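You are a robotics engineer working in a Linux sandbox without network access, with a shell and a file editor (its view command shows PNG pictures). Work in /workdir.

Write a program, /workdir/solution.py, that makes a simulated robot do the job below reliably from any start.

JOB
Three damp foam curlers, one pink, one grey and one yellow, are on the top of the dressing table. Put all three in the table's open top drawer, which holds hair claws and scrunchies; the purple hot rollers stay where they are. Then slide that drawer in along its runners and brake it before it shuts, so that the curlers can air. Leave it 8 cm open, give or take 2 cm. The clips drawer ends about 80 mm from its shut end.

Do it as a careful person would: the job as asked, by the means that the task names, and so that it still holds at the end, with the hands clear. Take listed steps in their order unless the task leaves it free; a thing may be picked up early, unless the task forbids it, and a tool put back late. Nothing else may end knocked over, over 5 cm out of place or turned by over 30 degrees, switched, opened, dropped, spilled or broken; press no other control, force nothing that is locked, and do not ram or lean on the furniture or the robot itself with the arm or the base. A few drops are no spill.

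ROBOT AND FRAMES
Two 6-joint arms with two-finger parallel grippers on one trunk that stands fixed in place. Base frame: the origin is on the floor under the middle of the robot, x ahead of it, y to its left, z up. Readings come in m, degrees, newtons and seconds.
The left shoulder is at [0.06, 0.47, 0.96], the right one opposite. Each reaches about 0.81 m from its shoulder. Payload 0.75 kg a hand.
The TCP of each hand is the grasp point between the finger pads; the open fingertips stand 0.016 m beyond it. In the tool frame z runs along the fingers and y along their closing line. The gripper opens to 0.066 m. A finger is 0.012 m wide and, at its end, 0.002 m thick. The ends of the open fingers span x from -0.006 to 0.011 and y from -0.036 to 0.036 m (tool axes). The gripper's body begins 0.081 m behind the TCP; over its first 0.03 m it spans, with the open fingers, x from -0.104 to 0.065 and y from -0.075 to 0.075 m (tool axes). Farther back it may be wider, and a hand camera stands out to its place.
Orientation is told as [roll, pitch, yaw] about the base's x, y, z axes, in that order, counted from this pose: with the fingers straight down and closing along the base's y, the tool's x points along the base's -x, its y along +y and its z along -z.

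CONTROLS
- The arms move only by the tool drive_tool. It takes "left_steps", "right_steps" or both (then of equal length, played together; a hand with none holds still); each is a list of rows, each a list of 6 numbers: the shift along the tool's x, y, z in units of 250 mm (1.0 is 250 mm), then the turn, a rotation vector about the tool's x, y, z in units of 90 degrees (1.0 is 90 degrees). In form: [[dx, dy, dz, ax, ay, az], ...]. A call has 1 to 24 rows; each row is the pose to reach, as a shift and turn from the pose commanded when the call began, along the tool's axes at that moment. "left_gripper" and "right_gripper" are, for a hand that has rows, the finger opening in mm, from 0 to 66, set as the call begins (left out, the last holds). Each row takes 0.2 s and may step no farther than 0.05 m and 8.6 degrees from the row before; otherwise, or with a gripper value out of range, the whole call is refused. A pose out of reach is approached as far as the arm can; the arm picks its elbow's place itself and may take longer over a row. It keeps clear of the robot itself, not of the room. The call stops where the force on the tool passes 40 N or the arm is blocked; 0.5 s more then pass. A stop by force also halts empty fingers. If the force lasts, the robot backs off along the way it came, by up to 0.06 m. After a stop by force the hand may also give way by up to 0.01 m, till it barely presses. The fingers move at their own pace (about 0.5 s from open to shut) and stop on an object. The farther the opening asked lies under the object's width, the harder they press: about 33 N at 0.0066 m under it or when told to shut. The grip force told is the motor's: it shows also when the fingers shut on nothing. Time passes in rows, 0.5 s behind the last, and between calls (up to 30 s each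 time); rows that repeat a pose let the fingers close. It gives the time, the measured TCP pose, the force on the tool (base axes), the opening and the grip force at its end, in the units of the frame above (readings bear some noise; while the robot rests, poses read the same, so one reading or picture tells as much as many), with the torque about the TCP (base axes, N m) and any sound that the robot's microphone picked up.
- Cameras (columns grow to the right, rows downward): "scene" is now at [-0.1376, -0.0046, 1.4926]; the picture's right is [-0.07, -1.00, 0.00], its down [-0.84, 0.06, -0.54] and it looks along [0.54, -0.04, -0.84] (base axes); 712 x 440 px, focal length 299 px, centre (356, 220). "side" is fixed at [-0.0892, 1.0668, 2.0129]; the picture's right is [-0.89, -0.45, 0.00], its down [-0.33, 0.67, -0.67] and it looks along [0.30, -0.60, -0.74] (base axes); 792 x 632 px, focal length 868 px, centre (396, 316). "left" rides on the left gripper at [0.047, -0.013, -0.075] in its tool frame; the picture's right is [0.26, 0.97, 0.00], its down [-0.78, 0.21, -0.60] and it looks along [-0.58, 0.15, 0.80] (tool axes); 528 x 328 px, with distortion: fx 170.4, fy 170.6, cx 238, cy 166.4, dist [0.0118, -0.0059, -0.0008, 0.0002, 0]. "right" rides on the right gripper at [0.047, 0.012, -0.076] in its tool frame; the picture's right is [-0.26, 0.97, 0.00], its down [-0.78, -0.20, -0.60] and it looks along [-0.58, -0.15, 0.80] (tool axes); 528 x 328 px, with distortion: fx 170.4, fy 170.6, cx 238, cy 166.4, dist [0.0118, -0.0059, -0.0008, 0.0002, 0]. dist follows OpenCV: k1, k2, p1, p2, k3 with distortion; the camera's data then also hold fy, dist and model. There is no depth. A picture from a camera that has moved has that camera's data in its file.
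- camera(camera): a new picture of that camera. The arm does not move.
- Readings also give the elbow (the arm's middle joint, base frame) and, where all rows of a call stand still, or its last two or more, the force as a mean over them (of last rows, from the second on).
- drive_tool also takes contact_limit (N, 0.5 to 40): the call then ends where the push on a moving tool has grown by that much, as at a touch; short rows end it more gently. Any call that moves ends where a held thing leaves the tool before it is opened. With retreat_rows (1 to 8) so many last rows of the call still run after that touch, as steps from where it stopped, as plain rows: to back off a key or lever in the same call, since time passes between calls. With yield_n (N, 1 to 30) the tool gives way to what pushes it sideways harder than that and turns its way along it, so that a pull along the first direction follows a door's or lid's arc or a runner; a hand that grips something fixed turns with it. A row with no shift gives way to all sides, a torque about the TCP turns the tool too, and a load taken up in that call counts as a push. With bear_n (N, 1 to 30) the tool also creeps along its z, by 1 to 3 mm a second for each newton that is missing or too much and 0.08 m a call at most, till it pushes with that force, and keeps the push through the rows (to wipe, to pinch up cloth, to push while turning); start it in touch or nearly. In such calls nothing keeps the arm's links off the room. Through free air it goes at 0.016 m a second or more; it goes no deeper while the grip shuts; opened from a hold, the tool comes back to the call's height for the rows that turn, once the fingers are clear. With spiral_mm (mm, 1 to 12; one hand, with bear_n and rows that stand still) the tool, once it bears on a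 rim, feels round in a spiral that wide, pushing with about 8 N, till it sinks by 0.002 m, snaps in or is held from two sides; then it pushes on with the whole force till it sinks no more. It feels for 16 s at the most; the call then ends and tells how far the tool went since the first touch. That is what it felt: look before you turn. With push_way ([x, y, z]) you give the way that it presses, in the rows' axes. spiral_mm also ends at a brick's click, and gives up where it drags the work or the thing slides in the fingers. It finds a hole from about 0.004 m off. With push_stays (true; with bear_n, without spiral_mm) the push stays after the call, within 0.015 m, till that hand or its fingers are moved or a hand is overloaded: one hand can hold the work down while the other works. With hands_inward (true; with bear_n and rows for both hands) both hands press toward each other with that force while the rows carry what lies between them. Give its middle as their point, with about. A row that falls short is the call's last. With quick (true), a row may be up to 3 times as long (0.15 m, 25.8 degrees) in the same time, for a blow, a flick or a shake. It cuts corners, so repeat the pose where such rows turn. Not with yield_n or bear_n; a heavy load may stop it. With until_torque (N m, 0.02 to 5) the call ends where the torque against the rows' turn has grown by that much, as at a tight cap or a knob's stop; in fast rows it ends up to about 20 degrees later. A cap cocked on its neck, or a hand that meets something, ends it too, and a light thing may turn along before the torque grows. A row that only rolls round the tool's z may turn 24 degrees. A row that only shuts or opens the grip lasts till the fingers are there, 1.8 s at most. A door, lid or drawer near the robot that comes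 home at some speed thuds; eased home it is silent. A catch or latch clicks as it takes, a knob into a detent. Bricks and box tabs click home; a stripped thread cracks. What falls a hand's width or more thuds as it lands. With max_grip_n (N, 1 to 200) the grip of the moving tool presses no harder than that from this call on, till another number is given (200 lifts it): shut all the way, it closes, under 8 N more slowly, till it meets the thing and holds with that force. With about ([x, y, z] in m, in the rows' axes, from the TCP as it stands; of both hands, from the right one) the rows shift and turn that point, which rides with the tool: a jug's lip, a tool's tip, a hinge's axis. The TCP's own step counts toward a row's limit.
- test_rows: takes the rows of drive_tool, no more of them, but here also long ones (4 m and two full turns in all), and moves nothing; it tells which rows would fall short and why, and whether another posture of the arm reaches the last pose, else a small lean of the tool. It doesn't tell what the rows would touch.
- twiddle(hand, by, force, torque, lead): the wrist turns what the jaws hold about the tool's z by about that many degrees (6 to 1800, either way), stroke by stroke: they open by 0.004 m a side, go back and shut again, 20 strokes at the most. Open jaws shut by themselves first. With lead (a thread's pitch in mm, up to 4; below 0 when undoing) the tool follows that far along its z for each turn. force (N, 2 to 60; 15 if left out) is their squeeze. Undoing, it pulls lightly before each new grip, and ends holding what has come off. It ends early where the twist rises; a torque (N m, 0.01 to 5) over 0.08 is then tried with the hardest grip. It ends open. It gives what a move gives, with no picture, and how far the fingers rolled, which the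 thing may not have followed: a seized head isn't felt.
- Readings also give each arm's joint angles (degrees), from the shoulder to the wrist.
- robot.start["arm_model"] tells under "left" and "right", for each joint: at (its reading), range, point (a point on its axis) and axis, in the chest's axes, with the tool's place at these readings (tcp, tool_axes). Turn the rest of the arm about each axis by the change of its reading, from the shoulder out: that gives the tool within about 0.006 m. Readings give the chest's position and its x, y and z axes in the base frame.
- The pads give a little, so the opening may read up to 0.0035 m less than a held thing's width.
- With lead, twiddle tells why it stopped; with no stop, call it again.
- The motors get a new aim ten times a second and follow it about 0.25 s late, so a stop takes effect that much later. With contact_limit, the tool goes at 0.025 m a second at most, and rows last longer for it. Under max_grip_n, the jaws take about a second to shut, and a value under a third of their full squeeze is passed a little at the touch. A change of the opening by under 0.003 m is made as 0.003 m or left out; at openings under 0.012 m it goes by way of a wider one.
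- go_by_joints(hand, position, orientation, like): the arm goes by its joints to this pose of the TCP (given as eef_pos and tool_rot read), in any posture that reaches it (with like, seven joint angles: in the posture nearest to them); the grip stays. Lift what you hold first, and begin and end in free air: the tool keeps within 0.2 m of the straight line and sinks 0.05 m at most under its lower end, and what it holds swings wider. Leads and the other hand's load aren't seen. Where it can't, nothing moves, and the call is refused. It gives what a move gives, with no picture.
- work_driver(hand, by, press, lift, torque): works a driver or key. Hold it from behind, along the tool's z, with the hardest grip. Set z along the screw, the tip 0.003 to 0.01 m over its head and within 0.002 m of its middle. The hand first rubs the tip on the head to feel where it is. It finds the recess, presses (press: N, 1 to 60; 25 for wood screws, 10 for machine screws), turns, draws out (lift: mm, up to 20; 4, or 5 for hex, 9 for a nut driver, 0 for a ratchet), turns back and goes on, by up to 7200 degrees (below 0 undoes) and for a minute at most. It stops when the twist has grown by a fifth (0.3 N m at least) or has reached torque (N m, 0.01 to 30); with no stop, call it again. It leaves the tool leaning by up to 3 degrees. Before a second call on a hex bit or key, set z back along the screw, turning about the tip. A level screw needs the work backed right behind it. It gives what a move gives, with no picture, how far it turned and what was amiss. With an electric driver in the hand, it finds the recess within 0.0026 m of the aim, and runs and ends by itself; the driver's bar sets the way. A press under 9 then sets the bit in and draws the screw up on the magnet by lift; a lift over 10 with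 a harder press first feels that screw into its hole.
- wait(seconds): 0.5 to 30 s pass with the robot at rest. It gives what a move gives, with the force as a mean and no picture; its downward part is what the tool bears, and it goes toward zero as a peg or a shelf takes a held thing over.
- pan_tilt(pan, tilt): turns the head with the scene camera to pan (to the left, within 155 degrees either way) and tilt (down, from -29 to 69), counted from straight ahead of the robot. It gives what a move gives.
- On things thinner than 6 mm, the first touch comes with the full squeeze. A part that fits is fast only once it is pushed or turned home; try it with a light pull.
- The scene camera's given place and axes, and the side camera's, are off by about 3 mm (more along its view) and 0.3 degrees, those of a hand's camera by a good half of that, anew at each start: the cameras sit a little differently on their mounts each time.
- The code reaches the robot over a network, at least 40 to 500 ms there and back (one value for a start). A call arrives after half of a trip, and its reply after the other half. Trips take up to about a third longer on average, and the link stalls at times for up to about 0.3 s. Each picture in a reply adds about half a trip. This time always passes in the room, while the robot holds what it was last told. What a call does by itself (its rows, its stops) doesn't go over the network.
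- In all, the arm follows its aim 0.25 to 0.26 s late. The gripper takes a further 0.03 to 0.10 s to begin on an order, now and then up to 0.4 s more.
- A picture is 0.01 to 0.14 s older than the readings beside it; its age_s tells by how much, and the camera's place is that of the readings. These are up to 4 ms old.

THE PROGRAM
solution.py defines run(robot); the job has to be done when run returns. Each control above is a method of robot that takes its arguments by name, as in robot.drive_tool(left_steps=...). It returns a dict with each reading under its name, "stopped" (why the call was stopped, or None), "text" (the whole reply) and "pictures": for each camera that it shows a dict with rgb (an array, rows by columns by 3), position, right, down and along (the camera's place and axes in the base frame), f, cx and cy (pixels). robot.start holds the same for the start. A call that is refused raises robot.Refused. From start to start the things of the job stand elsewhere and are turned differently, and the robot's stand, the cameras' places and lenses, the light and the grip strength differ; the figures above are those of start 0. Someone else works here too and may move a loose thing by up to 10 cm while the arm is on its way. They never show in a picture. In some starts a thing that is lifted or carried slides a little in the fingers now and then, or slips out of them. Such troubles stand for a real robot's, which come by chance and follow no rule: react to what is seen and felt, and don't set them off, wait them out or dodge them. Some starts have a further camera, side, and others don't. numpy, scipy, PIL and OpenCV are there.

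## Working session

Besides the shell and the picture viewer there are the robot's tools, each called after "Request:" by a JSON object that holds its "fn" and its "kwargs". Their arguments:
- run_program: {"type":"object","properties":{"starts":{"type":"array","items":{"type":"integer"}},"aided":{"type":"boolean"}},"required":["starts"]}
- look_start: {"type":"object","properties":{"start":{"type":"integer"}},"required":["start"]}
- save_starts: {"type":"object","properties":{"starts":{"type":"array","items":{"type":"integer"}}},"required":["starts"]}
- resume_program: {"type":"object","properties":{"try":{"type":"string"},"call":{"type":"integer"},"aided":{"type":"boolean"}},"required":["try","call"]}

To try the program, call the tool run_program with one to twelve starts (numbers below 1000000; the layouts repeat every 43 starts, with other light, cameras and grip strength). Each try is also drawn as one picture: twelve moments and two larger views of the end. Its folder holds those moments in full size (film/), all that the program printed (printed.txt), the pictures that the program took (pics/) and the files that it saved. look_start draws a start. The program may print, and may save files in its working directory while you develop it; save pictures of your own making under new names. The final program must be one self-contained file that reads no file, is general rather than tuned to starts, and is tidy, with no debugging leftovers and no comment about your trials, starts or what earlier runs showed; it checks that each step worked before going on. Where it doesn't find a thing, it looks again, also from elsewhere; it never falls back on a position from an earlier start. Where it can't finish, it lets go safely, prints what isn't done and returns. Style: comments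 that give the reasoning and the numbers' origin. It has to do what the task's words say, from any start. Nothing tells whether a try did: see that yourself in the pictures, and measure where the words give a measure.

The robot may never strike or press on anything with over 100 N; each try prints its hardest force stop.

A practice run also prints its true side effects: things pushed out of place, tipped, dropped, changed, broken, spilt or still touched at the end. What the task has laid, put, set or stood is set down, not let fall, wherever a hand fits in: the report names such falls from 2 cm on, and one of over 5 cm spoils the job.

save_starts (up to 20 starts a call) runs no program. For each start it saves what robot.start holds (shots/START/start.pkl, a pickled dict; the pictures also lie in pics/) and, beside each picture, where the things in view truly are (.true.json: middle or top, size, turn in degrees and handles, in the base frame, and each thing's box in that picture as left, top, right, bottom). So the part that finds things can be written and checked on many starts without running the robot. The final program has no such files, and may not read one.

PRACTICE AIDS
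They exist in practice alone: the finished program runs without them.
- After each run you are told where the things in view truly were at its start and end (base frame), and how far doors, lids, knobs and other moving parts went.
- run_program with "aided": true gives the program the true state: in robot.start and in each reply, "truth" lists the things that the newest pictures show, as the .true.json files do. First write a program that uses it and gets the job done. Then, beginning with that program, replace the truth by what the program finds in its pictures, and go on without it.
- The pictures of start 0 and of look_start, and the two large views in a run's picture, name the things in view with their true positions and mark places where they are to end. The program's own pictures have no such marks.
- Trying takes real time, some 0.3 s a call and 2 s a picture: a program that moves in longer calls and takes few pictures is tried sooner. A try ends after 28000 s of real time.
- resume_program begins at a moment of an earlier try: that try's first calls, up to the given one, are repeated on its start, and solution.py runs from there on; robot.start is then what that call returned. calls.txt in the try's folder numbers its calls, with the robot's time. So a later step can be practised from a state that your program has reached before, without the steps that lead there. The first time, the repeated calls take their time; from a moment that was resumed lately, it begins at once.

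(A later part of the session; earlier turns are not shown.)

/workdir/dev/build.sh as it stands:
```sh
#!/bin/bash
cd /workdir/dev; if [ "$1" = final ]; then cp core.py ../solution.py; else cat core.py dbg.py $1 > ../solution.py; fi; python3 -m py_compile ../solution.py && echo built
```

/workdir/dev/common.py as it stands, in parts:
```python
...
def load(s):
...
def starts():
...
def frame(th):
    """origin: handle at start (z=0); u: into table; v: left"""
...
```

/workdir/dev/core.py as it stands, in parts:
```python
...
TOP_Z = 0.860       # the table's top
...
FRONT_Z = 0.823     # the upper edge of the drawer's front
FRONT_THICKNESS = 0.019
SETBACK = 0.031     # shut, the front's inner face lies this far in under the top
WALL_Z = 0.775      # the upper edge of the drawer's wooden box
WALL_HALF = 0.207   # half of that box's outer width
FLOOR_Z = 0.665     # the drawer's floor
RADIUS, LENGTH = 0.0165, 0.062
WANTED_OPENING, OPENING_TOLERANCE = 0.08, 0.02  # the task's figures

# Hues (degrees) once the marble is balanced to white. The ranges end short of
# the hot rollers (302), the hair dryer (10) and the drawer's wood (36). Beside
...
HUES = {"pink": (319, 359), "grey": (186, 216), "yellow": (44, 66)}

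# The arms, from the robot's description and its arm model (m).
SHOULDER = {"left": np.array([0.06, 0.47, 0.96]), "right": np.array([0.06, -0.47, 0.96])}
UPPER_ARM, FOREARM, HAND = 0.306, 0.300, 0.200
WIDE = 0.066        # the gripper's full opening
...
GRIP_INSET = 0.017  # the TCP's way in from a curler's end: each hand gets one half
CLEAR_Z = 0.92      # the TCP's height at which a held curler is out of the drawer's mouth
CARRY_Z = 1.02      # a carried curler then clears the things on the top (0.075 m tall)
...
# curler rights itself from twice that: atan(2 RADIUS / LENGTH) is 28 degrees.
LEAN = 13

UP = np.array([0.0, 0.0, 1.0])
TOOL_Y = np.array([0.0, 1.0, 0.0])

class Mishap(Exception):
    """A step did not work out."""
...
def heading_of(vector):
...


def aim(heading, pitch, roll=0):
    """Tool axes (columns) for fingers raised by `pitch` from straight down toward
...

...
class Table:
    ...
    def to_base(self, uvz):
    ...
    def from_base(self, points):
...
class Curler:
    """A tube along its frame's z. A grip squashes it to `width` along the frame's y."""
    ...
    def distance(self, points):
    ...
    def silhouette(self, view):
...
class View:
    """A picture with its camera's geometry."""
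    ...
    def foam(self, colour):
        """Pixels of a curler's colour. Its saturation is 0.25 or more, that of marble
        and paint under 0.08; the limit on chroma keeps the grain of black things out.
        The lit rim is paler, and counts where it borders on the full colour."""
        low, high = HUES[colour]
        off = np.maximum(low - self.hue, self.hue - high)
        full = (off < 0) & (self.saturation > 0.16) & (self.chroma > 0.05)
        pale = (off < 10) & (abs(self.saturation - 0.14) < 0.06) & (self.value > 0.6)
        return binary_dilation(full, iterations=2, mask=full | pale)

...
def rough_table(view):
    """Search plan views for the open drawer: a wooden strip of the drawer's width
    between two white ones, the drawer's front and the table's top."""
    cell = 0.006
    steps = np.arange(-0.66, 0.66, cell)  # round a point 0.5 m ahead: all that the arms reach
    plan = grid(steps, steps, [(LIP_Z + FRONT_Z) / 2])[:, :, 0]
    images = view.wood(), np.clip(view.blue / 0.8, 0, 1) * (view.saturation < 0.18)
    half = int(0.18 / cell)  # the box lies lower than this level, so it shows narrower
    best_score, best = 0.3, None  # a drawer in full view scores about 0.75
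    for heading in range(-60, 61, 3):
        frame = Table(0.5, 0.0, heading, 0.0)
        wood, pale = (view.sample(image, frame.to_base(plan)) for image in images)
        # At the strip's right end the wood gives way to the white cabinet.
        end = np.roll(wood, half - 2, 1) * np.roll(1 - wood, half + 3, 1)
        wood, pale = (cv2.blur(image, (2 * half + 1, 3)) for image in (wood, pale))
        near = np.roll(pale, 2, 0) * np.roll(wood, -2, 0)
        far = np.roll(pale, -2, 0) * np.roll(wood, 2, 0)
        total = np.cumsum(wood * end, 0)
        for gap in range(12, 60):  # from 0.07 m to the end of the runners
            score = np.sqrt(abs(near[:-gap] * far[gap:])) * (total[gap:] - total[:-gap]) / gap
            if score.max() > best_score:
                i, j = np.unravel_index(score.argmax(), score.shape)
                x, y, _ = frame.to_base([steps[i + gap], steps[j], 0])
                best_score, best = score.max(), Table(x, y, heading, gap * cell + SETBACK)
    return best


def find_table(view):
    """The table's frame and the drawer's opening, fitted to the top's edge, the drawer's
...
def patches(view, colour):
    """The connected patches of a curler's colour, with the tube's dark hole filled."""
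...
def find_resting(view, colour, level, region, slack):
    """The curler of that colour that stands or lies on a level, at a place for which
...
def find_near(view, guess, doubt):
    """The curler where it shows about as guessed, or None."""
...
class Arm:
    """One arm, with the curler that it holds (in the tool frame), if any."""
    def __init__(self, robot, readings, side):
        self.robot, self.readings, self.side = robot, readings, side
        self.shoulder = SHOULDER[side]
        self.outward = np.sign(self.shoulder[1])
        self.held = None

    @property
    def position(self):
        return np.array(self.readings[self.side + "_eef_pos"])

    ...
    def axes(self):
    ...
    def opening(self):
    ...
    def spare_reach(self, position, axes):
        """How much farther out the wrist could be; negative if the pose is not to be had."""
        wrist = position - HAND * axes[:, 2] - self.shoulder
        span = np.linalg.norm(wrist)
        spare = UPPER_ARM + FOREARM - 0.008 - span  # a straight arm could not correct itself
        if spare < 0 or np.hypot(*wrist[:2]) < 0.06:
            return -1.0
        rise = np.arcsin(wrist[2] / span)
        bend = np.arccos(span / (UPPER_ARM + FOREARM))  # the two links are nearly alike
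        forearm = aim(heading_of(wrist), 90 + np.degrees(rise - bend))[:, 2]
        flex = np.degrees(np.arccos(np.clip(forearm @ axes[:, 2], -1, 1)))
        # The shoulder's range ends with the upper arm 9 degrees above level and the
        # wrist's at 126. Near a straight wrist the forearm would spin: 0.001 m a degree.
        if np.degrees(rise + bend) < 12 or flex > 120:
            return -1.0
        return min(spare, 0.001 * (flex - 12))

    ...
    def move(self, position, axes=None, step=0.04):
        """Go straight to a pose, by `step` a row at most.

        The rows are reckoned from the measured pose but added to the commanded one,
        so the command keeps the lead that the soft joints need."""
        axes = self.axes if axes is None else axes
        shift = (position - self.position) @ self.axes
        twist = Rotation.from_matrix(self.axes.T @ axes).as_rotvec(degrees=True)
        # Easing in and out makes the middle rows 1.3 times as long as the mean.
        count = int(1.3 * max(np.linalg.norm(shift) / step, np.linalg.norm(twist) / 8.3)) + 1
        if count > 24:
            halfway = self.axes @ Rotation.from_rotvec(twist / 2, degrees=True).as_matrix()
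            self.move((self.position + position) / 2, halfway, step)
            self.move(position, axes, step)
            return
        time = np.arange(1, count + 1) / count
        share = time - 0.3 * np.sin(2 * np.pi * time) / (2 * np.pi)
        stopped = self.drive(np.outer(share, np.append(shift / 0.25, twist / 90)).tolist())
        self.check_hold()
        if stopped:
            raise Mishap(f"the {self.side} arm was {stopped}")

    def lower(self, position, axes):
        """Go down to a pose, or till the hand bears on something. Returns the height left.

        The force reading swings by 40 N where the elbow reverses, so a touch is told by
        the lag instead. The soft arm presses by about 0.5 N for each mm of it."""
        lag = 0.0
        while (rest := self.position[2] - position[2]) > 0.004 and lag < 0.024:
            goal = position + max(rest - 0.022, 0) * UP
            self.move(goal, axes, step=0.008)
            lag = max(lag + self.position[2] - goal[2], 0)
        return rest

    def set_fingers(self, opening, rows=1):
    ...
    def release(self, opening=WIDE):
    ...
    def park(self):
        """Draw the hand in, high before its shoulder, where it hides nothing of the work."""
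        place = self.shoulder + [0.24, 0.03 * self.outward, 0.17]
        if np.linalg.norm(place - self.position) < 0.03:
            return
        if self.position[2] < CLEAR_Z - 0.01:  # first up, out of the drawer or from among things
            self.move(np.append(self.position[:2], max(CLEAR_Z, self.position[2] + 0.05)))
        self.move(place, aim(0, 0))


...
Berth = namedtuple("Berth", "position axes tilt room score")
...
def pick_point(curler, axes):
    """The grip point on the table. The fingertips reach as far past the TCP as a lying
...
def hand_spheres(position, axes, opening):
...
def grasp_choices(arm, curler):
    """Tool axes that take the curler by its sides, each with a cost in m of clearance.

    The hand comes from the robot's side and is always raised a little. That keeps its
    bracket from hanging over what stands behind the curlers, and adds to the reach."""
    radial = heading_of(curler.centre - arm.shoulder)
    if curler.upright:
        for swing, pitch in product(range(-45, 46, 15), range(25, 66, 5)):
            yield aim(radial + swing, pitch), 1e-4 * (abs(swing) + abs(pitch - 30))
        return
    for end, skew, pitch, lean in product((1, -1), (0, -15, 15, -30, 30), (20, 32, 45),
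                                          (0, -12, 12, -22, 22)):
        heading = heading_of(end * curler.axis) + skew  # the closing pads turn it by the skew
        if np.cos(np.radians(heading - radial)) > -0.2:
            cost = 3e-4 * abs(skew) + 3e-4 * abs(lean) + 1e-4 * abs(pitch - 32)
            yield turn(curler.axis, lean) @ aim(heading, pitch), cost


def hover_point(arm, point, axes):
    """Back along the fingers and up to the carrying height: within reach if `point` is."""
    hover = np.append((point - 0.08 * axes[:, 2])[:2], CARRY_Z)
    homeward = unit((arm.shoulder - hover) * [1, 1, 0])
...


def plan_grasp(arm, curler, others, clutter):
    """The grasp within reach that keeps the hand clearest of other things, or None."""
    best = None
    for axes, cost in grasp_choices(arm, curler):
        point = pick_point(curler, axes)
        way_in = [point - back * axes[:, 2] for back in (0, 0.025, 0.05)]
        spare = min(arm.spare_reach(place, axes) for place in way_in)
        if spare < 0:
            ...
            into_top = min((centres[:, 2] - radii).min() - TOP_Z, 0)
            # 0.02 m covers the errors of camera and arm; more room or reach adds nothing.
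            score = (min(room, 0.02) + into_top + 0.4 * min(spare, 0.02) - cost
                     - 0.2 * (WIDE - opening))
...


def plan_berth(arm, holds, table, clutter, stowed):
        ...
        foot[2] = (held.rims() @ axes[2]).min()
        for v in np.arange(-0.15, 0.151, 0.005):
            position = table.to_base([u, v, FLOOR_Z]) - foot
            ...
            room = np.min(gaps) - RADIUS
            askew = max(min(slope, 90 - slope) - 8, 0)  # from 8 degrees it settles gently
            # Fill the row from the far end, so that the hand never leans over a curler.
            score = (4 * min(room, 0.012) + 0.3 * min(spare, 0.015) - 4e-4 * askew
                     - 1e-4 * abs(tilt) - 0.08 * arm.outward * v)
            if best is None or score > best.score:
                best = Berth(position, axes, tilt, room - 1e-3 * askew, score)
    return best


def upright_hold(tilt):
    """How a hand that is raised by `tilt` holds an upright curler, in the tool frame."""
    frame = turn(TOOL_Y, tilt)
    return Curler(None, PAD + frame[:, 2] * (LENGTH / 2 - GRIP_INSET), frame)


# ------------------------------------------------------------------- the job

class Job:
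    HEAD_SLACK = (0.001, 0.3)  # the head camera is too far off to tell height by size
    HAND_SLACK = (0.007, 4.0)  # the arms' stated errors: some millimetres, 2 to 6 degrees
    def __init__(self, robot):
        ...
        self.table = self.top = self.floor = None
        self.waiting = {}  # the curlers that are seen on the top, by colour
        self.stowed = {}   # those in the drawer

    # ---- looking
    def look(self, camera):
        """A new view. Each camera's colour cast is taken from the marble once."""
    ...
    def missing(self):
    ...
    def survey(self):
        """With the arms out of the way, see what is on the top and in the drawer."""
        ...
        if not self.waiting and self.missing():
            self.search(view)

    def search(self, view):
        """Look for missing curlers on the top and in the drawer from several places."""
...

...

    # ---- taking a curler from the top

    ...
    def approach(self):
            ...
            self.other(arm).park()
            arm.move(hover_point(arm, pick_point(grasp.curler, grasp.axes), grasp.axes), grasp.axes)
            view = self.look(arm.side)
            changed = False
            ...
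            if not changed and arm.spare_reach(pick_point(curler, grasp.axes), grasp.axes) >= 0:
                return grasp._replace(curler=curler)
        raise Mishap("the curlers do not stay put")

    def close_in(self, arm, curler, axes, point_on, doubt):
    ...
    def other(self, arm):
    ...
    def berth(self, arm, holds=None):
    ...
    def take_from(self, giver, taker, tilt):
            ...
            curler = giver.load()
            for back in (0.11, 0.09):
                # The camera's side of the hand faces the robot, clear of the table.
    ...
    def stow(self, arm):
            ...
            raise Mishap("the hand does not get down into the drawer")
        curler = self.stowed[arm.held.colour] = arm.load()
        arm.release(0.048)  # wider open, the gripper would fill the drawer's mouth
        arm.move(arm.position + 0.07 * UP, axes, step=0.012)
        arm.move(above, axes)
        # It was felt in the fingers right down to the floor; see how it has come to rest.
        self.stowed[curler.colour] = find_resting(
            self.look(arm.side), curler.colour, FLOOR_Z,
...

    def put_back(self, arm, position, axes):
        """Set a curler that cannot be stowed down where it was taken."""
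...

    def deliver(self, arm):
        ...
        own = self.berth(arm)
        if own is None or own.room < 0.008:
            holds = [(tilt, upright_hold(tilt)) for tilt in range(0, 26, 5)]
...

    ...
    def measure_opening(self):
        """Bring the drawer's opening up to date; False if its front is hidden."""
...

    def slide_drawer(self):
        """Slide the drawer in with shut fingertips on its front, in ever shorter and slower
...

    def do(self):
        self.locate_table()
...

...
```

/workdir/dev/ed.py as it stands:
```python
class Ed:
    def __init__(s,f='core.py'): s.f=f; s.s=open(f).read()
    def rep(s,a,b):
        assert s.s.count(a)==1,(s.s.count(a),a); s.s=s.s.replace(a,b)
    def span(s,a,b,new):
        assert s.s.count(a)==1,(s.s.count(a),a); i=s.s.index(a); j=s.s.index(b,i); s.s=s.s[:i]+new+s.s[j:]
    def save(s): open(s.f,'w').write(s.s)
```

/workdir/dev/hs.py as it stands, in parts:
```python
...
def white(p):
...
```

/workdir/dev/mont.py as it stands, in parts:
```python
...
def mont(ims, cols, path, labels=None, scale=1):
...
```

```bash
cd /workdir/dev; python3 sm.py 9; cd ../runs; grep -E -A2 "slide_drawer<do" 009_start14/trace.txt | grep -v -- "--" | sed -n 4,22p | cut -c1-150; grep -E "plan_grasp l|find_resting|approach|search" 009_start1/trace.txt | cut -c1-140 | head -60
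```

```text
009_start0 maxF 27 push ['r'] [29, 26, 31, 32, 32, 32, 32] [] 
     L3[10.6 0.9 10.2] R3[ 1.5 0.6 16.8] set(-71,28,709 Fz7)
     L3[11.1 1.3 10.6] R3[ 1.6 0.1 12.9] set(-72,-24,706 Fz9)
     L3[12.4 1.2 11.6] R3[ 0.8 0. 14.5] set(-73,-85,709 Fz10)
009_start1 maxF 33 push ['l'] [17, 29, 29, 31, 31, 30, 31, 28] [] 
     L4[11.1 -2.3 10.6] set(-63,-93,711 Fz10)
     L3[ 9.3 -0.8 9.4] set(-65,-49,707 Fz9)
     L3[15.3 -1.4 5.8] R3[ 9.2 1.3 12.2] set(-65,23,712 Fz7)
009_start14 maxF 35 push ['r'] [31, 36, 30, 11, 21, 20, 5, 36, 13, 21, 19, 6, 36, 7, 21, 20, 7, 39, 1] [] 
     L4[11.1 0.1 9.9] set(-67,21,712 Fz12)
     L7[11.9 -1.8 9.8] R3[ 2.8 2.9 13.9] set(-67,-19,699 Fz9)
     L3[10.6 0.2 10.9] R3[ 3.7 0.8 14.5] set(-67,-74,708 Fz7)
009_start19 maxF 27 push ['r'] [25, 24, 28, 26, 30, 29, 29] [] 
     L3[10.2 1.2 12.5] R3[ 1.4 -1. 13.8] set(-71,26,707 Fz7)
     L3[ 7.1 1.1 11.1] R3[ 3.3 -1.6 14.9] set(-70,-17,706 Fz7)
     L3[10.3 -1. 11.1] R3[ 2.5 -0.7 13.8] set(-74,-72,710 Fz10)
009_start21 maxF 30 push ['l'] [16, 27, 21, 22, 18, 17, 13] [] 
     L3[ 6.6 -0.6 12.4] set(-68,-63,706 Fz8)
     L3[6.9 0.6 8.6] set(-71,-10,706 Fz8)
     L3[6.2 0.3 9.3] set(-70,86,708 Fz6)
009_start39 maxF 27 push ['l'] [8, 32, 31, 32, 27, 27, 21, 23] [] 
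     L3[9.3 1. 8.5] set(-67,-141,728 Fz25)
     L8[ 7.8 -1.2 9.4] set(-69,-96,706 Fz7)
     L3[11. 0.1 11.1] set(-70,-36,708 Fz8)
249.8 r lower<slide_drawer at [-234    0  833] err [1.4 0.1 0.1] 0deg F [0 3 6] op 0.0004 q [ 62  33  88 -22  50  71] 
253.4 r slide_drawer<do at [-212    1  805] err [14.9  1.7  0.8] 2deg F [-22 -22   6] op 0.0 q [ 59  39  83 -21  49  68] 
  [pic 38 scene] 
     find_opening 0.2105 
255.7 r slide_drawer<do at [-188    4  804] err [13.2  4.   2.3] 2deg F [-29 -22   4] op 0.0 q [ 57  41  78 -19  50  64] 
  [pic 39 scene] 
     find_opening 0.1868 
258.1 r slide_drawer<do at [-160    3  804] err [8.8 3.9 3.7] 1deg F [-28 -12   0] op 0.0004 q [ 55  44  73 -19  51  61] 
  [pic 40 scene] [0.1588]
     find_opening 0.1593 
259.6 r slide_drawer<do at [-152    4  803] err [28.   4.3 -2.5] 1deg F [ 7  9 -1] op 0.0004 q [ 54  45  72 -18  51  60] row 4 (right hand): the force
261.0 r slide_drawer<do at [-199    0  792] err [ 5.7 -3.7 10.3] 1deg F [11 18 -6] op 0.0004 q [ 58  41  81 -22  48  68] 
262.6 r park<slide_drawer at [-203   -1  915] err [ 4.8 -1.6  3. ] 0deg F [ 0  0 -8] op 0.0004 q [ 59  30  75 -18  64  61] 
266.6 r park<slide_drawer at [-315 -451 1130] err [ 5.1 -5.3 -0. ] 3deg F [ -8   2 -10] op 0.0004 q [-11 -21  98   3 102 -10] 
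271.6 r slide_drawer<do at [-173   -4  917] err [ 0.8 -4.2  2.5] 1deg F [-10 -18  -2] op 0.0004 q [ 56  33  71 -17  65  57] 
272.6 r slide_drawer<do at [-170    2  876] err [-4.3  2.4 -1.9] 1deg F [2 2 5] op 0.0004 q [ 56  36  73 -18  58  61] 
274.0 r lower<slide_drawer at [-174    0  855] err [ 0.2  0.3 -0.8] 0deg F [1 2 5] op 0.0004 q [ 56  37  76 -19  55  62] 
275.4 r lower<slide_drawer at [-173    1  833] err [-0.1  1.2 -0.8] 0deg F [1 3 5] op 0.0004 q [ 56  39  76 -19  53  63] 
279.1 r slide_drawer<do at [-152    2  805] err [14.4  2.7  0.8] 1deg F [-26 -24   7] op 0.0 q [ 54  45  71 -18  52  60] 
     find_resting pink [237.7 305.5 890.9] tilt 0 m 0.93 vs true [ 2.6 -2.1 -0.1] tilt 0 
     find_resting grey [106.1 437.7 891. ] tilt 0 m 0.92 vs true [ 1.9 -1.1 -0. ] tilt 0 
     find_resting yellow [ 72.8 369.6 891. ] tilt 0 m 0.91 vs true [ 0.8 -2.   0. ] tilt 0 
     plan_grasp left pink pitch 60 swing -15 open 0.052 score 5.8 
     plan_grasp left grey pitch 25 swing 30 open 0.066 score 22.1 
     plan_grasp left yellow pitch 30 swing -0 open 0.066 score 27.2 
11.1 l approach<pick at [  28  373 1023] err [ 3.8  1.7 -5.9] 0deg F [-17   3  -5] op 0.066 q [ 7 15 81  0 53  0] 
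     find_resting pink [237.9 315.4 884.2] tilt 5 m 0.95 tool [-116.   -46.7  225.8] [29.5 -5.9] vs true [ 3.7  7.7 -6.8] tilt 0 
     find_resting grey [ 94.  436.  880.2] tilt 3 m 0.97 tool [ 16.6  65.9 155. ] [29.9 -3.9] vs true [-10.3  -1.7 -10.8] tilt 0 
     find_resting yellow [ 64.2 366.3 890.2] tilt 4 m 0.96 tool [ 34.3  -5.3 133.5] [30.4 -5. ] vs true [-8.  -4.7 -0.8] tilt 0 
     find_resting yellow 0.665 None 
     find_resting pink [237.9 305.6 890.9] tilt 0 m 0.94 vs true [ 3.1 -1.8 -0.1] tilt 0 
     find_resting grey [104.9 436.7 891. ] tilt 0 m 0.95 vs true [ 0.9 -1.7 -0. ] tilt 0 
     plan_grasp left pink pitch 60 swing -15 open 0.052 score 6.2 
     plan_grasp left grey pitch 30 swing 0 open 0.066 score 28.0 
59.4 l approach<pick at [  63  437 1024] err [ 0.3  3.  -5. ] 1deg F [-20   1  -4] op 0.0484 q [ 1 22 70  0 57  0] 
     find_resting pink [250.6 308.1 888.5] tilt 4 m 0.95 tool [ -88.1 -141.6  205.4] [30.8 -4.6] vs true [15.9 -0.4 -2.5] tilt 0 
     find_resting grey [103.7 432.8 880.3] tilt 5 m 0.97 tool [ 36.7  -7.7 144.7] [31.3 -5.7] vs true [ -0.6  -5.5 -10.7] tilt 0 
     find_resting grey 0.665 None 
     find_resting pink [237.2 304.8 890.9] tilt 0 m 0.94 vs true [ 1.9 -2.3 -0.1] tilt 0 
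     plan_grasp left pink pitch 60 swing -15 open 0.052 score 5.4 
107.6 l approach<pick at [ 172  337 1024] err [-1.6  5.1 -5.6] 1deg F [-22   2  -2] op 0.0477 q [  5  34  63  39  30 -47] 
     find_resting pink [235.1 298.4 895. ] tilt 86 m 0.89 tool [ 73.4 -13.5 128.7] [-34.6  20.3] vs true [-0.7 -8.5  4. ] tilt 0 
     plan_grasp left pink pitch 45 swing 3 open 0.052 score 2.1 
109.4 l approach<pick at [ 163  306 1021] err [-2.   1.7  0.1] 1deg F [-26   7  -7] op 0.0477 q [13 37 52 -3 44  5] 
     find_resting pink [233.  306.2 881.3] tilt 6 m 0.98 tool [ 52.5   6.8 147. ] [46.8 -7.6] vs true [-2.2 -0.6 -9.7] tilt 0 
     plan_grasp left pink pitch 55 swing -15 open 0.052 score 2.7 
111.4 l approach<pick at [ 175  327 1011] err [ 4.5 -3.7  7.8] 1deg F [16 -1  4] op 0.0477 q [  6  38  57  29  35 -37] 
     find_resting pink [240.7 301.2 889.2] tilt 87 m 0.90 tool [ 58.5   0.5 128.5] [-38.7  20.5] vs true [ 5.1 -6.2 -1.8] tilt 0 
     plan_grasp left pink pitch 45 swing 2 open 0.052 score 0.1 
113.1 l approach<pick at [ 165  313 1027] err [-3.4  3.8 -6.7] 1deg F [-28   8  -7] op 0.0477 q [12 38 50 -1 45  2] 
     find_resting pink [234.6 305.2 881.5] tilt 5 m 0.98 tool [ 55.9   0.2 151.3] [45.3 -7. ] vs true [-0.6 -1.7 -9.5] tilt 0 
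     find_resting pink [238.2 305.5 890.9] tilt 0 m 0.92 vs true [ 3.2 -2.1 -0.1] tilt 0 
     plan_grasp left pink pitch 60 swing -15 open 0.052 score 6.0 
122.2 l approach<pick at [ 168  332 1017] err [ 5.1 -1.5 -4.5] 1deg F [-22   2  -1] op 0.0477 q [  5  34  65  39  29 -47] 
     find_resting pink [242.1 299.9 891.6] tilt 88 m 0.90 tool [ 65.8  -2.5 134.4] [-33.2  18.5] vs true [ 6.6 -8.   0.6] tilt 0 
     find_resting pink [238.  305.1 890.9] tilt 0 m 0.92 vs true [ 2.7 -2.2 -0.1] tilt 0 
     plan_grasp left pink pitch 60 swing -15 open 0.052 score 5.8 
131.3 l approach<pick at [ 166  332 1017] err [ 5.7 -1.9 -5.6] 1deg F [-22   1  -1] op 0.0477 q [  5  34  66  41  29 -49] 
     find_resting pink [239.8 299.9 893.3] tilt 87 m 0.91 tool [ 65.8  -2.4 132.5] [-34.3  18.3] vs true [ 4.1 -7.5  2.3] tilt 0 
     plan_grasp left pink pitch 45 swing 1 open 0.052 score -0.3 
133.2 l approach<pick at [ 169  309 1020] err [-2.   1.1  0.8] 1deg F [-28   7  -8] op 0.0477 q [12 39 49  0 45  1] 
     find_resting pink [233.8 305.3 882.3] tilt 5 m 0.98 tool [ 53.7   3.5 143.3] [44.6 -6.9] vs true [-1.4 -1.6 -8.7] tilt 0 
     plan_grasp left pink pitch 60 swing -15 open 0.052 score 1.6 
135.1 l approach<pick at [174 330 995] err [18.9 -0.8 16.2] 2deg F [27 -1  0] op 0.0477 q [  5  37  64  41  29 -49] 
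     find_resting pink [238.1 302.  888.2] tilt 8 m 0.98 tool [ 54.   -0.6 115.9] [ 56.3 -12.3] vs true [ 2.5 -5.3 -2.8] tilt 0 
     find_resting pink 0.665 None 
```

```bash
cd /workdir/dev; cat >> common.py <<'E'
def rl(r,s):
    L=pickle.load(open(f'/workdir/runs/{r:03d}_start{s}/log.pkl','rb'))
    for d in L:
        d['cam'],d['p']=list(d['pictures'].items())[0]; d['p']['rgb']=cv2.imdecode(d['p']['rgb'],1)
    W={d['cam']:d['white'] for d in L if d['white'] is not None}
    for d in L: d['white']=W.get(d['cam'])
    return L
E
cat > pv.py <<'E'
# pv.py run:start:pic,pic ... -> montage with foam masks outlined
import sys
from common import *; from core import *; from mont import mont
ims=[];lab=[]
for a in sys.argv[1:]:
    r,s,ks=a.split(':'); L=rl(int(r),int(s))
    for k in map(int,ks.split(',')):
        d=L[k]; v=View(d['p'],d['white']); im=d['p']['rgb'].copy()
        for col,c in zip(HUES,((255,0,0),(0,0,255),(0,255,0))):
            for p in patches(v,col): cv2.drawContours(im,cv2.findContours(np.uint8(p),1,2)[0],-1,c,1)
        if d['cam']=='scene': im=im[60:388,100:628]
        ims.append(im); lab.append(f'{s}:{k} {d["cam"]}')
mont(ims,2 if len(ims)<5 else 3,'v/a.png',lab)
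E
grep -B1 -E "tilt 8[0-9] |0.665 None" ../runs/009_start1/trace.txt | grep pic; grep -n -B12 -A6 "fingers (0.048" ../runs/009_start39/trace.txt | head -20 | cut -c1-140
```

```text
  [pic 8 left] 
  [pic 15 left] 
  [pic 17 left] 
  [pic 19 left] 
  [pic 22 left] 
  [pic 24 left] 
  [pic 36 right] 
37-  [pic 6 left] 
38-     find_near None 
39-     plan_berth left [ -68.9 -130.1  709.7] tilt 25 room 10.2 
40-27.5 l stow<deliver at [ -72 -131  919] err [-1.6 -3.6 -0. ] 1deg F [-14  13   0] op 0.0203 q [ 43  33  71 -10  49  -6] 
41-29.2 l stow<deliver at [ -69 -135  846] err [-5.9  0.2 -0.9] 1deg F [ 1 -3  5] op 0.0203 q [ 43  39  76 -14  36  -1] 
42-30.6 l lower<stow at [ -68 -129  824] err [ 0.3  0.6 -0.4] 0deg F [ 1 -3  5] op 0.0203 q [ 43  40  78 -14  34  -1] 
43-32.0 l lower<stow at [ -68 -127  798] err [ 4.6 -0.9  2.6] 1deg F [-13  10   4] op 0.0203 q [ 43  43  78 -15  32   0] 
44-33.4 l lower<stow at [ -68 -132  780] err [-3.4  1.3 -2.6] 1deg F [-2  1  6] op 0.0203 q [ 43  45  78 -16  29   0] 
45-34.8 l lower<stow at [ -66 -128  758] err [ 1.3  2.3 -0.2] 1deg F [-4  5  5] op 0.0203 q [ 43  48  78 -18  27   3] 
46-36.2 l lower<stow at [ -68 -127  733] err [ 3.6 -0.1  2. ] 0deg F [-10  11   7] op 0.0203 q [ 43  51  78 -19  25   4] 
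47-38.1 l lower<stow at [ -66 -140  729] err [-16.8   5.9 -11.1] 2deg F [-9  8 17] op 0.0195 q [ 43  53  76 -21  23   6] 
48-39.5 l lower<stow at [ -67 -141  728] err [-19.    6.7 -14. ] 2deg F [-8  8 25] op 0.019 q [ 43  53  76 -20  22   5] 
49:40.7 l fingers (0.048,) 0.046 0.066 0.0 
50-42.9 l stow<deliver at [ -71 -118  733] err [ 48.6 -29.8  47.8] 7deg F [ 0  0 -8] op 0.048 q [ 43  51  74 -13  34  -2] 
51-44.8 l stow<deliver at [ -68 -129  918] err [1.7 0.2 1.5] 1deg F [ 1  0 -7] op 0.048 q [ 43  33  72 -10  48  -6] 
52-  [pic 7 left] 
53-     find_resting pink 0.665 None 
54-49.0 l park<survey at [  23  332 1128] err [4.1 3.5 1.1] 3deg F [ 3 -1 -7] op 0.048 q [-10 -21  98   2 102 -10] 
55-  [pic 8 scene] 
--
```

```bash
cd /workdir/dev; python3 pv.py 9:1:8,15,17,18,36 9:39:6,7,8 9:21:22
```

```text
(no output)
```

View /workdir/dev/v/a.png

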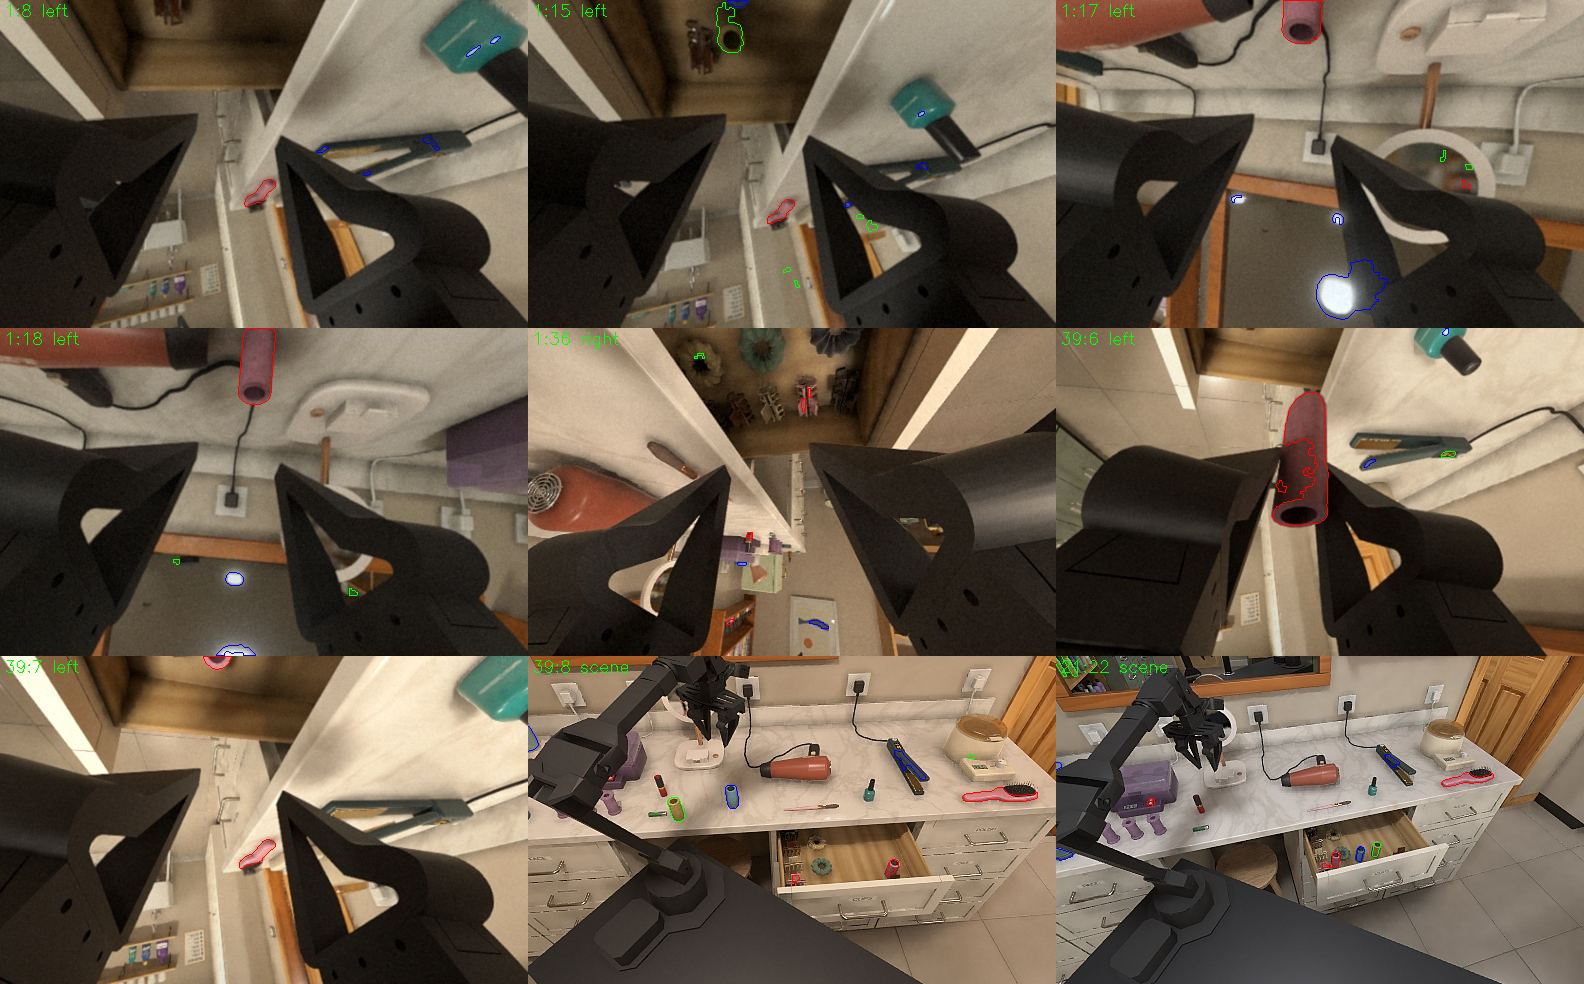

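```bash
cd /workdir/dev; cat > t8.py <<'E'
from common import *; from core import *
import re
np.set_printoptions(precision=2,suppress=True,linewidth=200)
S=(0,1,14,21,19,39); P={c:[] for c in HUES}; Q=[]
for s in S:
    for d in rl(9,s):
        a=Arm(None,d,'left'); Q.append((d['left_joint angles'][3],np.linalg.norm(a.position-HAND*a.axes[:,2]-a.shoulder)))
        if 'guess' in d:
            g=d['guess'][0]; c=Curler(g['colour'],g['centre'],g['frame'],g['width']); v=View(d['p'],d['white'])
            c=find_near(v,c,d['guess'][1]) or (c if 'line_up' in d['tag'] else None)
            if c is None: continue
            m=cv2.erode(np.uint8(c.silhouette(v)),np.ones((9,9)))>0
            m&=v.chroma>0.03
            P[c.colour].append(np.c_[(v.hue[m]-100)%360+100 if c.colour=='pink' else v.hue[m],v.saturation[m],v.value[m]])
    rows=[]
    for l in open(f'../runs/009_start{s}/trace.txt'):
        if ' F [' in l and 'slide_d' not in l and l.split()[1]=='l':
            F=np.array(re.search(r'F \[(.*?)\]',l)[1].split(),float); q=np.array(re.search(r'q \[(.*?)\]',l)[1].split(),float); rows.append((q[2],np.linalg.norm(F)))
    rows=np.array(rows); print(s,[(a,int(rows[(rows[:,0]>=a)&(rows[:,0]<a+5),1].max())) for a in range(30,80,5) if ((rows[:,0]>=a)&(rows[:,0]<a+5)).any()])
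Q=np.array(sorted(Q)); print(np.c_[Q[:,0],Q[:,1]*1000][:60:8])
for c,p in P.items():
    p=np.vstack(p)
    for lo,hi in((0.1,.2),(.2,.3),(.3,.45),(.45,.7),(.7,2)):
        q=p[(p[:,2]>lo)&(p[:,2]<hi)]; print(c,lo,len(q),np.percentile(q[:,0],[1,5,50,95,99]).round(),np.percentile(q[:,1],[1,50,99]))
d=rl(9,1)[36]; v=View(d['p'],d['white']); s=np.s_[175:235,45:100]; print('dryer',[np.percentile(x[s],[5,50,95]) for x in (v.hue,v.saturation,v.value)])
d=rl(9,1)[18]; v=View(d['p'],d['white']); s=np.s_[3:35,20:170]; print('dryer',[np.percentile(x[s],[5,50,95]) for x in (v.hue,v.saturation,v.value)])
E
python3 t8.py
```

```text
0 [(40, 8), (45, 26), (50, 26), (55, 27), (60, 22), (70, 19), (75, 15)]
1 [(35, 30), (40, 33), (45, 29), (50, 29), (55, 25), (60, 27), (65, 23), (70, 22), (75, 20)]
14 [(40, 9), (45, 30), (50, 30), (55, 31), (60, 28), (65, 25), (70, 26), (75, 24)]
21 [(45, 30), (50, 28), (55, 25), (60, 22), (65, 20), (70, 21)]
19 [(45, 26), (50, 25), (55, 27), (60, 24), (65, 13), (75, 22)]
39 [(70, 19), (75, 27)]
[[ 38.8  588.29]
 [ 50.3  570.69]
 [ 54.5  563.1 ]
 [ 58.1  555.8 ]
 [ 63.   544.87]
 [ 64.8  540.89]
 [ 65.7  538.34]
 [ 68.3  532.31]]
pink 0.1 6758 [334. 337. 347. 361. 369.] [0.33 0.43 0.67]
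pink 0.2 8179 [324. 333. 346. 362. 365.] [0.12 0.37 0.51]
pink 0.3 21455 [329. 334. 344. 358. 362.] [0.16 0.32 0.41]
pink 0.45 73197 [330. 333. 342. 349. 352.] [0.26 0.31 0.35]
pink 0.7 31635 [317. 323. 331. 345. 349.] [0.19 0.26 0.32]
grey 0.1 7806 [171. 184. 200. 205. 207.] [0.2  0.42 0.59]
grey 0.2 11864 [174. 181. 198. 204. 206.] [0.16 0.34 0.47]
grey 0.3 22967 [187. 193. 198. 203. 205.] [0.19 0.33 0.43]
grey 0.45 83316 [195. 196. 200. 202. 203.] [0.28 0.35 0.42]
grey 0.7 21189 [198. 199. 201. 203. 203.] [0.29 0.37 0.42]
yellow 0.1 6219 [39. 42. 47. 51. 53.] [0.5  0.65 0.87]
yellow 0.2 9232 [40. 42. 47. 52. 54.] [0.42 0.54 0.74]
yellow 0.3 21024 [40. 42. 46. 51. 53.] [0.39 0.51 0.66]
yellow 0.45 91396 [43. 45. 47. 51. 52.] [0.4  0.49 0.55]
yellow 0.7 29516 [47. 48. 51. 55. 56.] [0.32 0.44 0.48]
dryer [array([ 11.24,  25.83, 287.9 ]), array([0.01, 0.11, 0.57]), array([0.23, 0.3 , 0.81])]
dryer [array([ 8.39, 12.63, 14.87]), array([0.31, 0.55, 0.59]), array([0.51, 0.66, 0.77])]
```

```bash
cd /workdir/dev; python3 - <<'E'
from common import *; from core import *
np.set_printoptions(precision=3,suppress=True,linewidth=200)
R=[]
for s in starts():
    d,th=load(s); o,A=frame(th)
    for t in th:
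        if t['name']=='foam curler':
            c=np.array(t['centre']); uv=(c-o)@A.T; R.append((np.linalg.norm((c-SHOULDER['left'])[:2]),s,uv[0]-.23,uv[1]))
R=np.array(sorted(R)); print(R[-12:]); print(R[:3])
d,th=load(14); o,A=frame(th)
for c in ([0.496, -0.18, 0.688],[0.478,-0.178,.68],[0.451, -0.069, 0.675],[0.546, 0.039, 0.675]): print((np.array(c)-o)@A.T-[.23,0,0])
seen=set()
for s in starts():
  d,th=load(s); o,A=frame(th)
  for t in th:
    if t['name'] in('hair claw','scrunchie','hair dryer','lighted makeup mirror','makeup mirror head','lipstick','makeup brush') and t['name'] not in seen: seen.add(t['name']); print(t['name'],t['size'],(np.array(t['centre'])-o)@A.T-[.23,0,0])
for r in (0.7,.72,.74,.76,.78,.8): print(r,[round(np.hypot(r-.2*np.sin(np.radians(p)),.905+.2*np.cos(np.radians(p))-.96),3) for p in (30,40,50,60,65,70,75)])
E
```

```text
[[ 0.688 38.     0.172  0.406]
 [ 0.69  35.     0.219  0.445]
 [ 0.695  5.     0.181  0.361]
 [ 0.699  3.     0.202  0.344]
 [ 0.702 22.     0.211  0.358]
 [ 0.719  4.     0.225  0.33 ]
 [ 0.726  6.     0.172  0.315]
 [ 0.728 13.     0.221  0.351]
 [ 0.735 11.     0.21   0.348]
 [ 0.737 15.     0.239  0.332]
 [ 0.745  1.     0.236  0.298]
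 [ 0.747 27.     0.186  0.312]]
[[ 0.226 39.     0.029  0.365]
 [ 0.233 39.     0.054  0.491]
 [ 0.285 12.     0.028  0.294]]
[-0.088 -0.142  0.688]
[-0.106 -0.138  0.68 ]
[-0.126 -0.028  0.675]
[-0.024  0.074  0.675]
makeup brush [0.163, 0.011, 0.014] [0.053 0.108 0.866]
scrunchie [0.066, 0.066, 0.02] [-0.124  0.074  0.675]
lipstick [0.021, 0.021, 0.03] [0.154 0.55  0.875]
hair claw [0.06, 0.016, 0.047] [-0.132  0.162  0.688]
hair dryer [0.22, 0.198, 0.08] [0.264 0.129 0.885]Traceback (most recent call last):
  File "<stdin>", line 16, in <module>
KeyError: 'size'
```

```bash
cd /workdir/dev; python3 - <<'E'
from ed import Ed
e=Ed()
e.span("# Hues (degrees) once","\n# The arms, from",'''# Hues (degrees: middle and spread) once the marble is balanced to white. They end
# short of the hot rollers (302), the hair dryer (10) and the drawer's wood (36).
# Beside the warm marble the grey curler looks bluish.
HUES = {"pink": (342, 23), "grey": (199, 15), "yellow": (54, 11)}
''')
e.rep('''        low, high = HUES[colour]
        off = np.maximum(low - self.hue, self.hue - high)
''','''        middle, spread = HUES[colour]
        off = abs((self.hue - middle + 180) % 360 - 180) - spread
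''')
e.rep('''        self.held = None

    @property
    def position''','''        self.held = None
        self.reach = UPPER_ARM + FOREARM - 0.01  # a straight arm could not correct itself

    @property
    def position''')
e.rep("spare = UPPER_ARM + FOREARM - 0.008 - span  # a straight arm could not correct itself","spare = self.reach - span")
e.rep('''        if stopped:
            raise Mishap(f"the {self.side} arm was {stopped}")''','''        if stopped:
            # Near full stretch, the joints' friction alone can read as an overload.
            spare = self.spare_reach(self.position, self.axes)
            if "force" in stopped and 0 < spare < 0.025:
                self.reach = max(self.reach - spare - 0.004, 0.57)
            raise Mishap(f"the {self.side} arm was {stopped}")''')
e.rep("and lag < 0.024:","and lag < 0.018:")
e.rep("0.4 * min(spare, 0.02) - cost","0.4 * min(spare, 0.025) - cost")
e.rep("# 0.02 m covers the errors of camera and arm; more room or reach adds nothing.","# 0.02 m covers the errors of camera and arm; more room adds nothing.")
e.rep("range(25, 66, 5)","range(25, 71, 5)")
e.rep("for back in (0, 0.025, 0.05)]","for back in np.linspace(0, STAND_OFF, 4)]")
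e.rep("CLEAR_Z = 0.92 ","STAND_OFF = 0.09    # from this far back along the fingers, their camera shows a whole curler\nCLEAR_Z = 0.92 ")
e.rep("(point - 0.08 * axes[:, 2])[:2]","(point - STAND_OFF * axes[:, 2])[:2]")
e.rep('''            arm.move(hover_point(arm, pick_point(grasp.curler, grasp.axes), grasp.axes), grasp.axes)
''','''            point = pick_point(grasp.curler, grasp.axes)
            hover = hover_point(arm, point, grasp.axes)
            arm.move(hover, grasp.axes)
            arm.move(point - STAND_OFF * grasp.axes[:, 2], grasp.axes)
''')
e.rep('''                return grasp._replace(curler=curler)
''','''                return grasp._replace(curler=curler)
            arm.move(hover, grasp.axes)
''')
e.rep("for back in (0.11, 0.09):","for back in (STAND_OFF + 0.02, STAND_OFF):")
e.span("        for v in np.arange(-0.15, 0.151, 0.005):","    return best\n\n\ndef upright_hold",'''        askew = max(min(slope, 90 - slope) - 8, 0)  # from 8 degrees it settles gently
        for v in np.arange(-0.15, 0.151, 0.005):
            position = table.to_base([u, v, FLOOR_Z]) - foot
            spare = min(arm.spare_reach(np.append(position[:2], z), axes)
                        for z in (position[2] - 0.01, WALL_Z, CLEAR_Z))
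            centres, radii = hand_spheres(position, axes, WIDE)
            low = centres[:, 2] - radii < WALL_Z + 0.02
            outermost = (abs(table.from_base(centres[low])[:, 1]) + radii[low]).max()
            if spare < 0 or outermost > WALL_HALF - 0.03:
                continue
            room = min([floor_room(v + along) for along in ([0] if stands else [-0.02, 0, 0.02])]
                       + [(other.distance(centres) - radii).min() for other in stowed])
            # Room counts most. Then fill the row tightly from the left, the curlers' side,
            # where the next one would find room too.
            score = (4 * min(room, BERTH_ROOM) + min(floor_room(v - 0.045), BERTH_ROOM) + 0.08 * v
                     + 0.3 * min(spare, 0.02) - 4e-4 * askew - 1e-4 * abs(tilt))
            if best is None or score > best.score:
                best = Berth(position, axes, tilt, min(room, spare) - 1e-3 * askew, score)
''')
e.rep('''    best = None
    for tilt, held in holds:''','''
    def floor_room(v):
        spot = table.to_base([[u, v, FLOOR_Z]])
        return np.min([clutter.room(spot)]
                      + [other.distance(spot + RADIUS * UP) for other in stowed]) - RADIUS

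    best = None
    for tilt, held in holds:''')
e.rep("LEAN = 13\n","LEAN = 13\nBERTH_ROOM = 0.009  # free floor round a stowed curler, for the errors of camera and arm\n")
e.rep("own.room < 0.008:","own.room < BERTH_ROOM - 0.003:")
e.span("        curler = self.stowed[arm.held.colour] = arm.load()","    def put_back(",'''        self.stowed[arm.held.colour] = arm.load()
        arm.release(0.048)  # wider open, the gripper would fill the drawer's mouth
        arm.move(position + 0.06 * UP, axes, step=0.012)
        arm.move(above, axes, step=0.025)

''')
e.rep('''        self.waiting = {}
        for colour in self.missing():
''','''        # A curler counts as stowed while its colour shows within 0.04 m (12 pixels) of its berth.
        self.stowed = {colour: curler for colour, curler in self.stowed.items() if 20 < np.sum(
            view.foam(colour) & binary_dilation(curler.silhouette(view), iterations=12))}
        self.waiting = {}
        for colour in self.missing():
''')
e.span("    def search(self, view):","    # ---- taking a curler",'''    def search(self):
        """Look for missing curlers with the hands' cameras: over the top, and only then in
        the drawer, where a scrunchie might pass for one."""
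        for u, v in ((0.1, 0.25), (0.1, 0.45), (0.05, 0.65), (0.05, 0.0), (-0.08, 0.0)):
            place = self.table.to_base([u, v, CARRY_Z])
            arm = min(self.arms, key=lambda arm: np.linalg.norm(place - arm.shoulder))
            axes = aim(heading_of(place - arm.shoulder), 25)
            place = hover_point(arm, place, axes)
            if arm.spare_reach(place, axes) < 0:
                continue
            self.other(arm).park()
            arm.move(place, axes)
            view = self.look(arm.side)
            for colour in self.missing():
                if curler := find_resting(view, colour, TOP_Z, self.on_top, self.HAND_SLACK):
                    self.waiting[colour] = curler
                elif u < 0 and (curler := find_resting(view, colour, FLOOR_Z, self.in_drawer,
                                                       self.HAND_SLACK)):
                    self.stowed[colour] = curler
            if self.waiting:
                return
        for arm in self.arms:
            arm.park()

''')
e.rep("self.search(view)","self.search()")
e.rep("[0.24, 0.03 * self.outward, 0.17]","[0.2, 0.13 * self.outward, 0.17]")
e.rep("high before its shoulder, where","high beside its shoulder, where")
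e.span("    def slide_drawer(self):","    def do(self):",'''    def reach_before_drawer(self, u, z):
        """Put shut fingertips before the drawer's front, as near to its middle as an arm
        reaches all the way in. Returns that arm and the place along the front."""
        table, axes = self.table, aim(self.table.heading, PUSH_PITCH[0])
        last = u + table.opening - WANTED_OPENING
        choices = [(min(0.03, *(arm.spare_reach(table.to_base(place), axes) for place in
                                ([u, v, CLEAR_Z], [u, v, z], [last, v, z]))) - 0.1 * abs(v), arm, v)
                   for v in np.linspace(-0.15, 0.15, 7) for arm in reversed(self.arms)]
        _, arm, v = max(choices, key=lambda choice: choice[0])
        arm.set_fingers(0)
        arm.move(table.to_base([u, v, CLEAR_Z]), axes)
        arm.move(table.to_base([u, v, FRONT_Z + 0.05]), axes)
        if arm.lower(table.to_base([u, v, z]), axes) > 0.012:
            arm.park()
            raise Mishap("the fingers do not get down before the drawer")
        return arm, v

    def slide_drawer(self):
        """Slide the drawer in with the fingertips on its front, in ever shorter and slower
        strokes, measuring after each, so that it comes to rest at the wanted opening.

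        A stretching arm's friction reads as 20 N and more, which together with the drawer's
        drag would pass the 40 N stop. So the hand pushes by swinging from the wrist."""
        table = self.table
        trail = FRONT_THICKNESS + 0.012  # of the TCP behind the front's inner face, in touch
        u, z, pitch = -table.gap - trail - 0.023, FRONT_Z - 0.016, PUSH_PITCH[0]
        arm, v = self.reach_before_drawer(u, z)
        try:
            for _ in range(30):
                rest = table.opening - WANTED_OPENING
                if rest < 0.003:
                    break
                if pitch > PUSH_PITCH[1]:  # off the front, bring the wrist up for a new swing
                    pitch, u = PUSH_PITCH[0], u - 0.02
                    arm.move(table.to_base([u, v, z]), aim(table.heading, pitch))
                stroke = np.clip(0.6 * rest, 0.005, 0.025)
                # By a tenth more than the stroke needs, so that the wrist rather draws back.
                pitch = np.degrees(np.arcsin(arm.axes[:, 2] @ table.inward + 1.1 * stroke / HAND))
                u = table.from_base(arm.position)[0] + stroke
                arm.move(table.to_base([u, v, z]), aim(table.heading, pitch), min(0.006, stroke / 2))
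                u, before = table.from_base(arm.position)[0], table.opening
                table.opening = min(before, SETBACK - u - trail)  # holds while the front is hidden
                if self.measure_opening() and table.opening < before - 0.003:
                    trail = -table.gap - u
        finally:
            arm.move(arm.position - 0.045 * table.inward + 0.02 * UP, step=0.015)
            arm.park()

''')
e.rep("BERTH_ROOM = 0.009 ",'''BERTH_ROOM = 0.009 ''')
e.rep("\nUP = np.array([0.0, 0.0, 1.0])",'''# The hand's swing at the drawer's front (degrees from straight down). The fingers taper
# by 11 degrees; raised by more they touch with their tips. The camera stays over the handle.
PUSH_PITCH = (15, 40)

UP = np.array([0.0, 0.0, 1.0])''')
e.save()
E
cat > x2.py <<'E'

def _run(robot):
    j=Job(robot); j.stow_curlers=lambda: j.survey()
    j.do(); print('\n'.join(l[:120] for l in _TXT if 'slide_drawer<do' in l or 'find_opening' in l))
E
./build.sh x2.py; python3 t5.py | cut -d'|' -f2- | paste - - | nl -v0 -i2 | head -8
```

```text
built
     0	 l p30 s30 | v46 t40 r-0 | v27 t0 r11 0.5 0.2 0.1	 l p30 s27 | v25 t20 r10 | v17 t25 r19 0.5 0.1 0.2
     2	 l p30 s30 | v31 t40 r6 | v27 t0 r10 0.5 0.1 0.1	 l p30 s27 | - | v27 t0 r11 
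     4	 l p25 s30 | - | v27 t0 r10 	 l p30 s30 | - | v27 t0 r12 
     6	 l p35 s29 | - | v27 t0 r13 	 l p35 s12 | v91 t15 r-5 | v27 t0 r11 
     8	 l p25 s30 | - | v27 t0 r11 	 l p30 s30 | v15 t20 r10 | v27 t5 r12 
    10	 l p25 s27 | v3 t10 r1 | - 	 l p30 s30 | - | v27 t0 r10 
    12	 l p25 s27 | v3 t10 r1 | - 	 l p30 s30 | v57 t35 r-5 | v32 t0 r9 
    14	 l p30 s27 | v28 t30 r9 | v32 t25 r9 	 l p65 s1 | - | v27 t0 r10 
```

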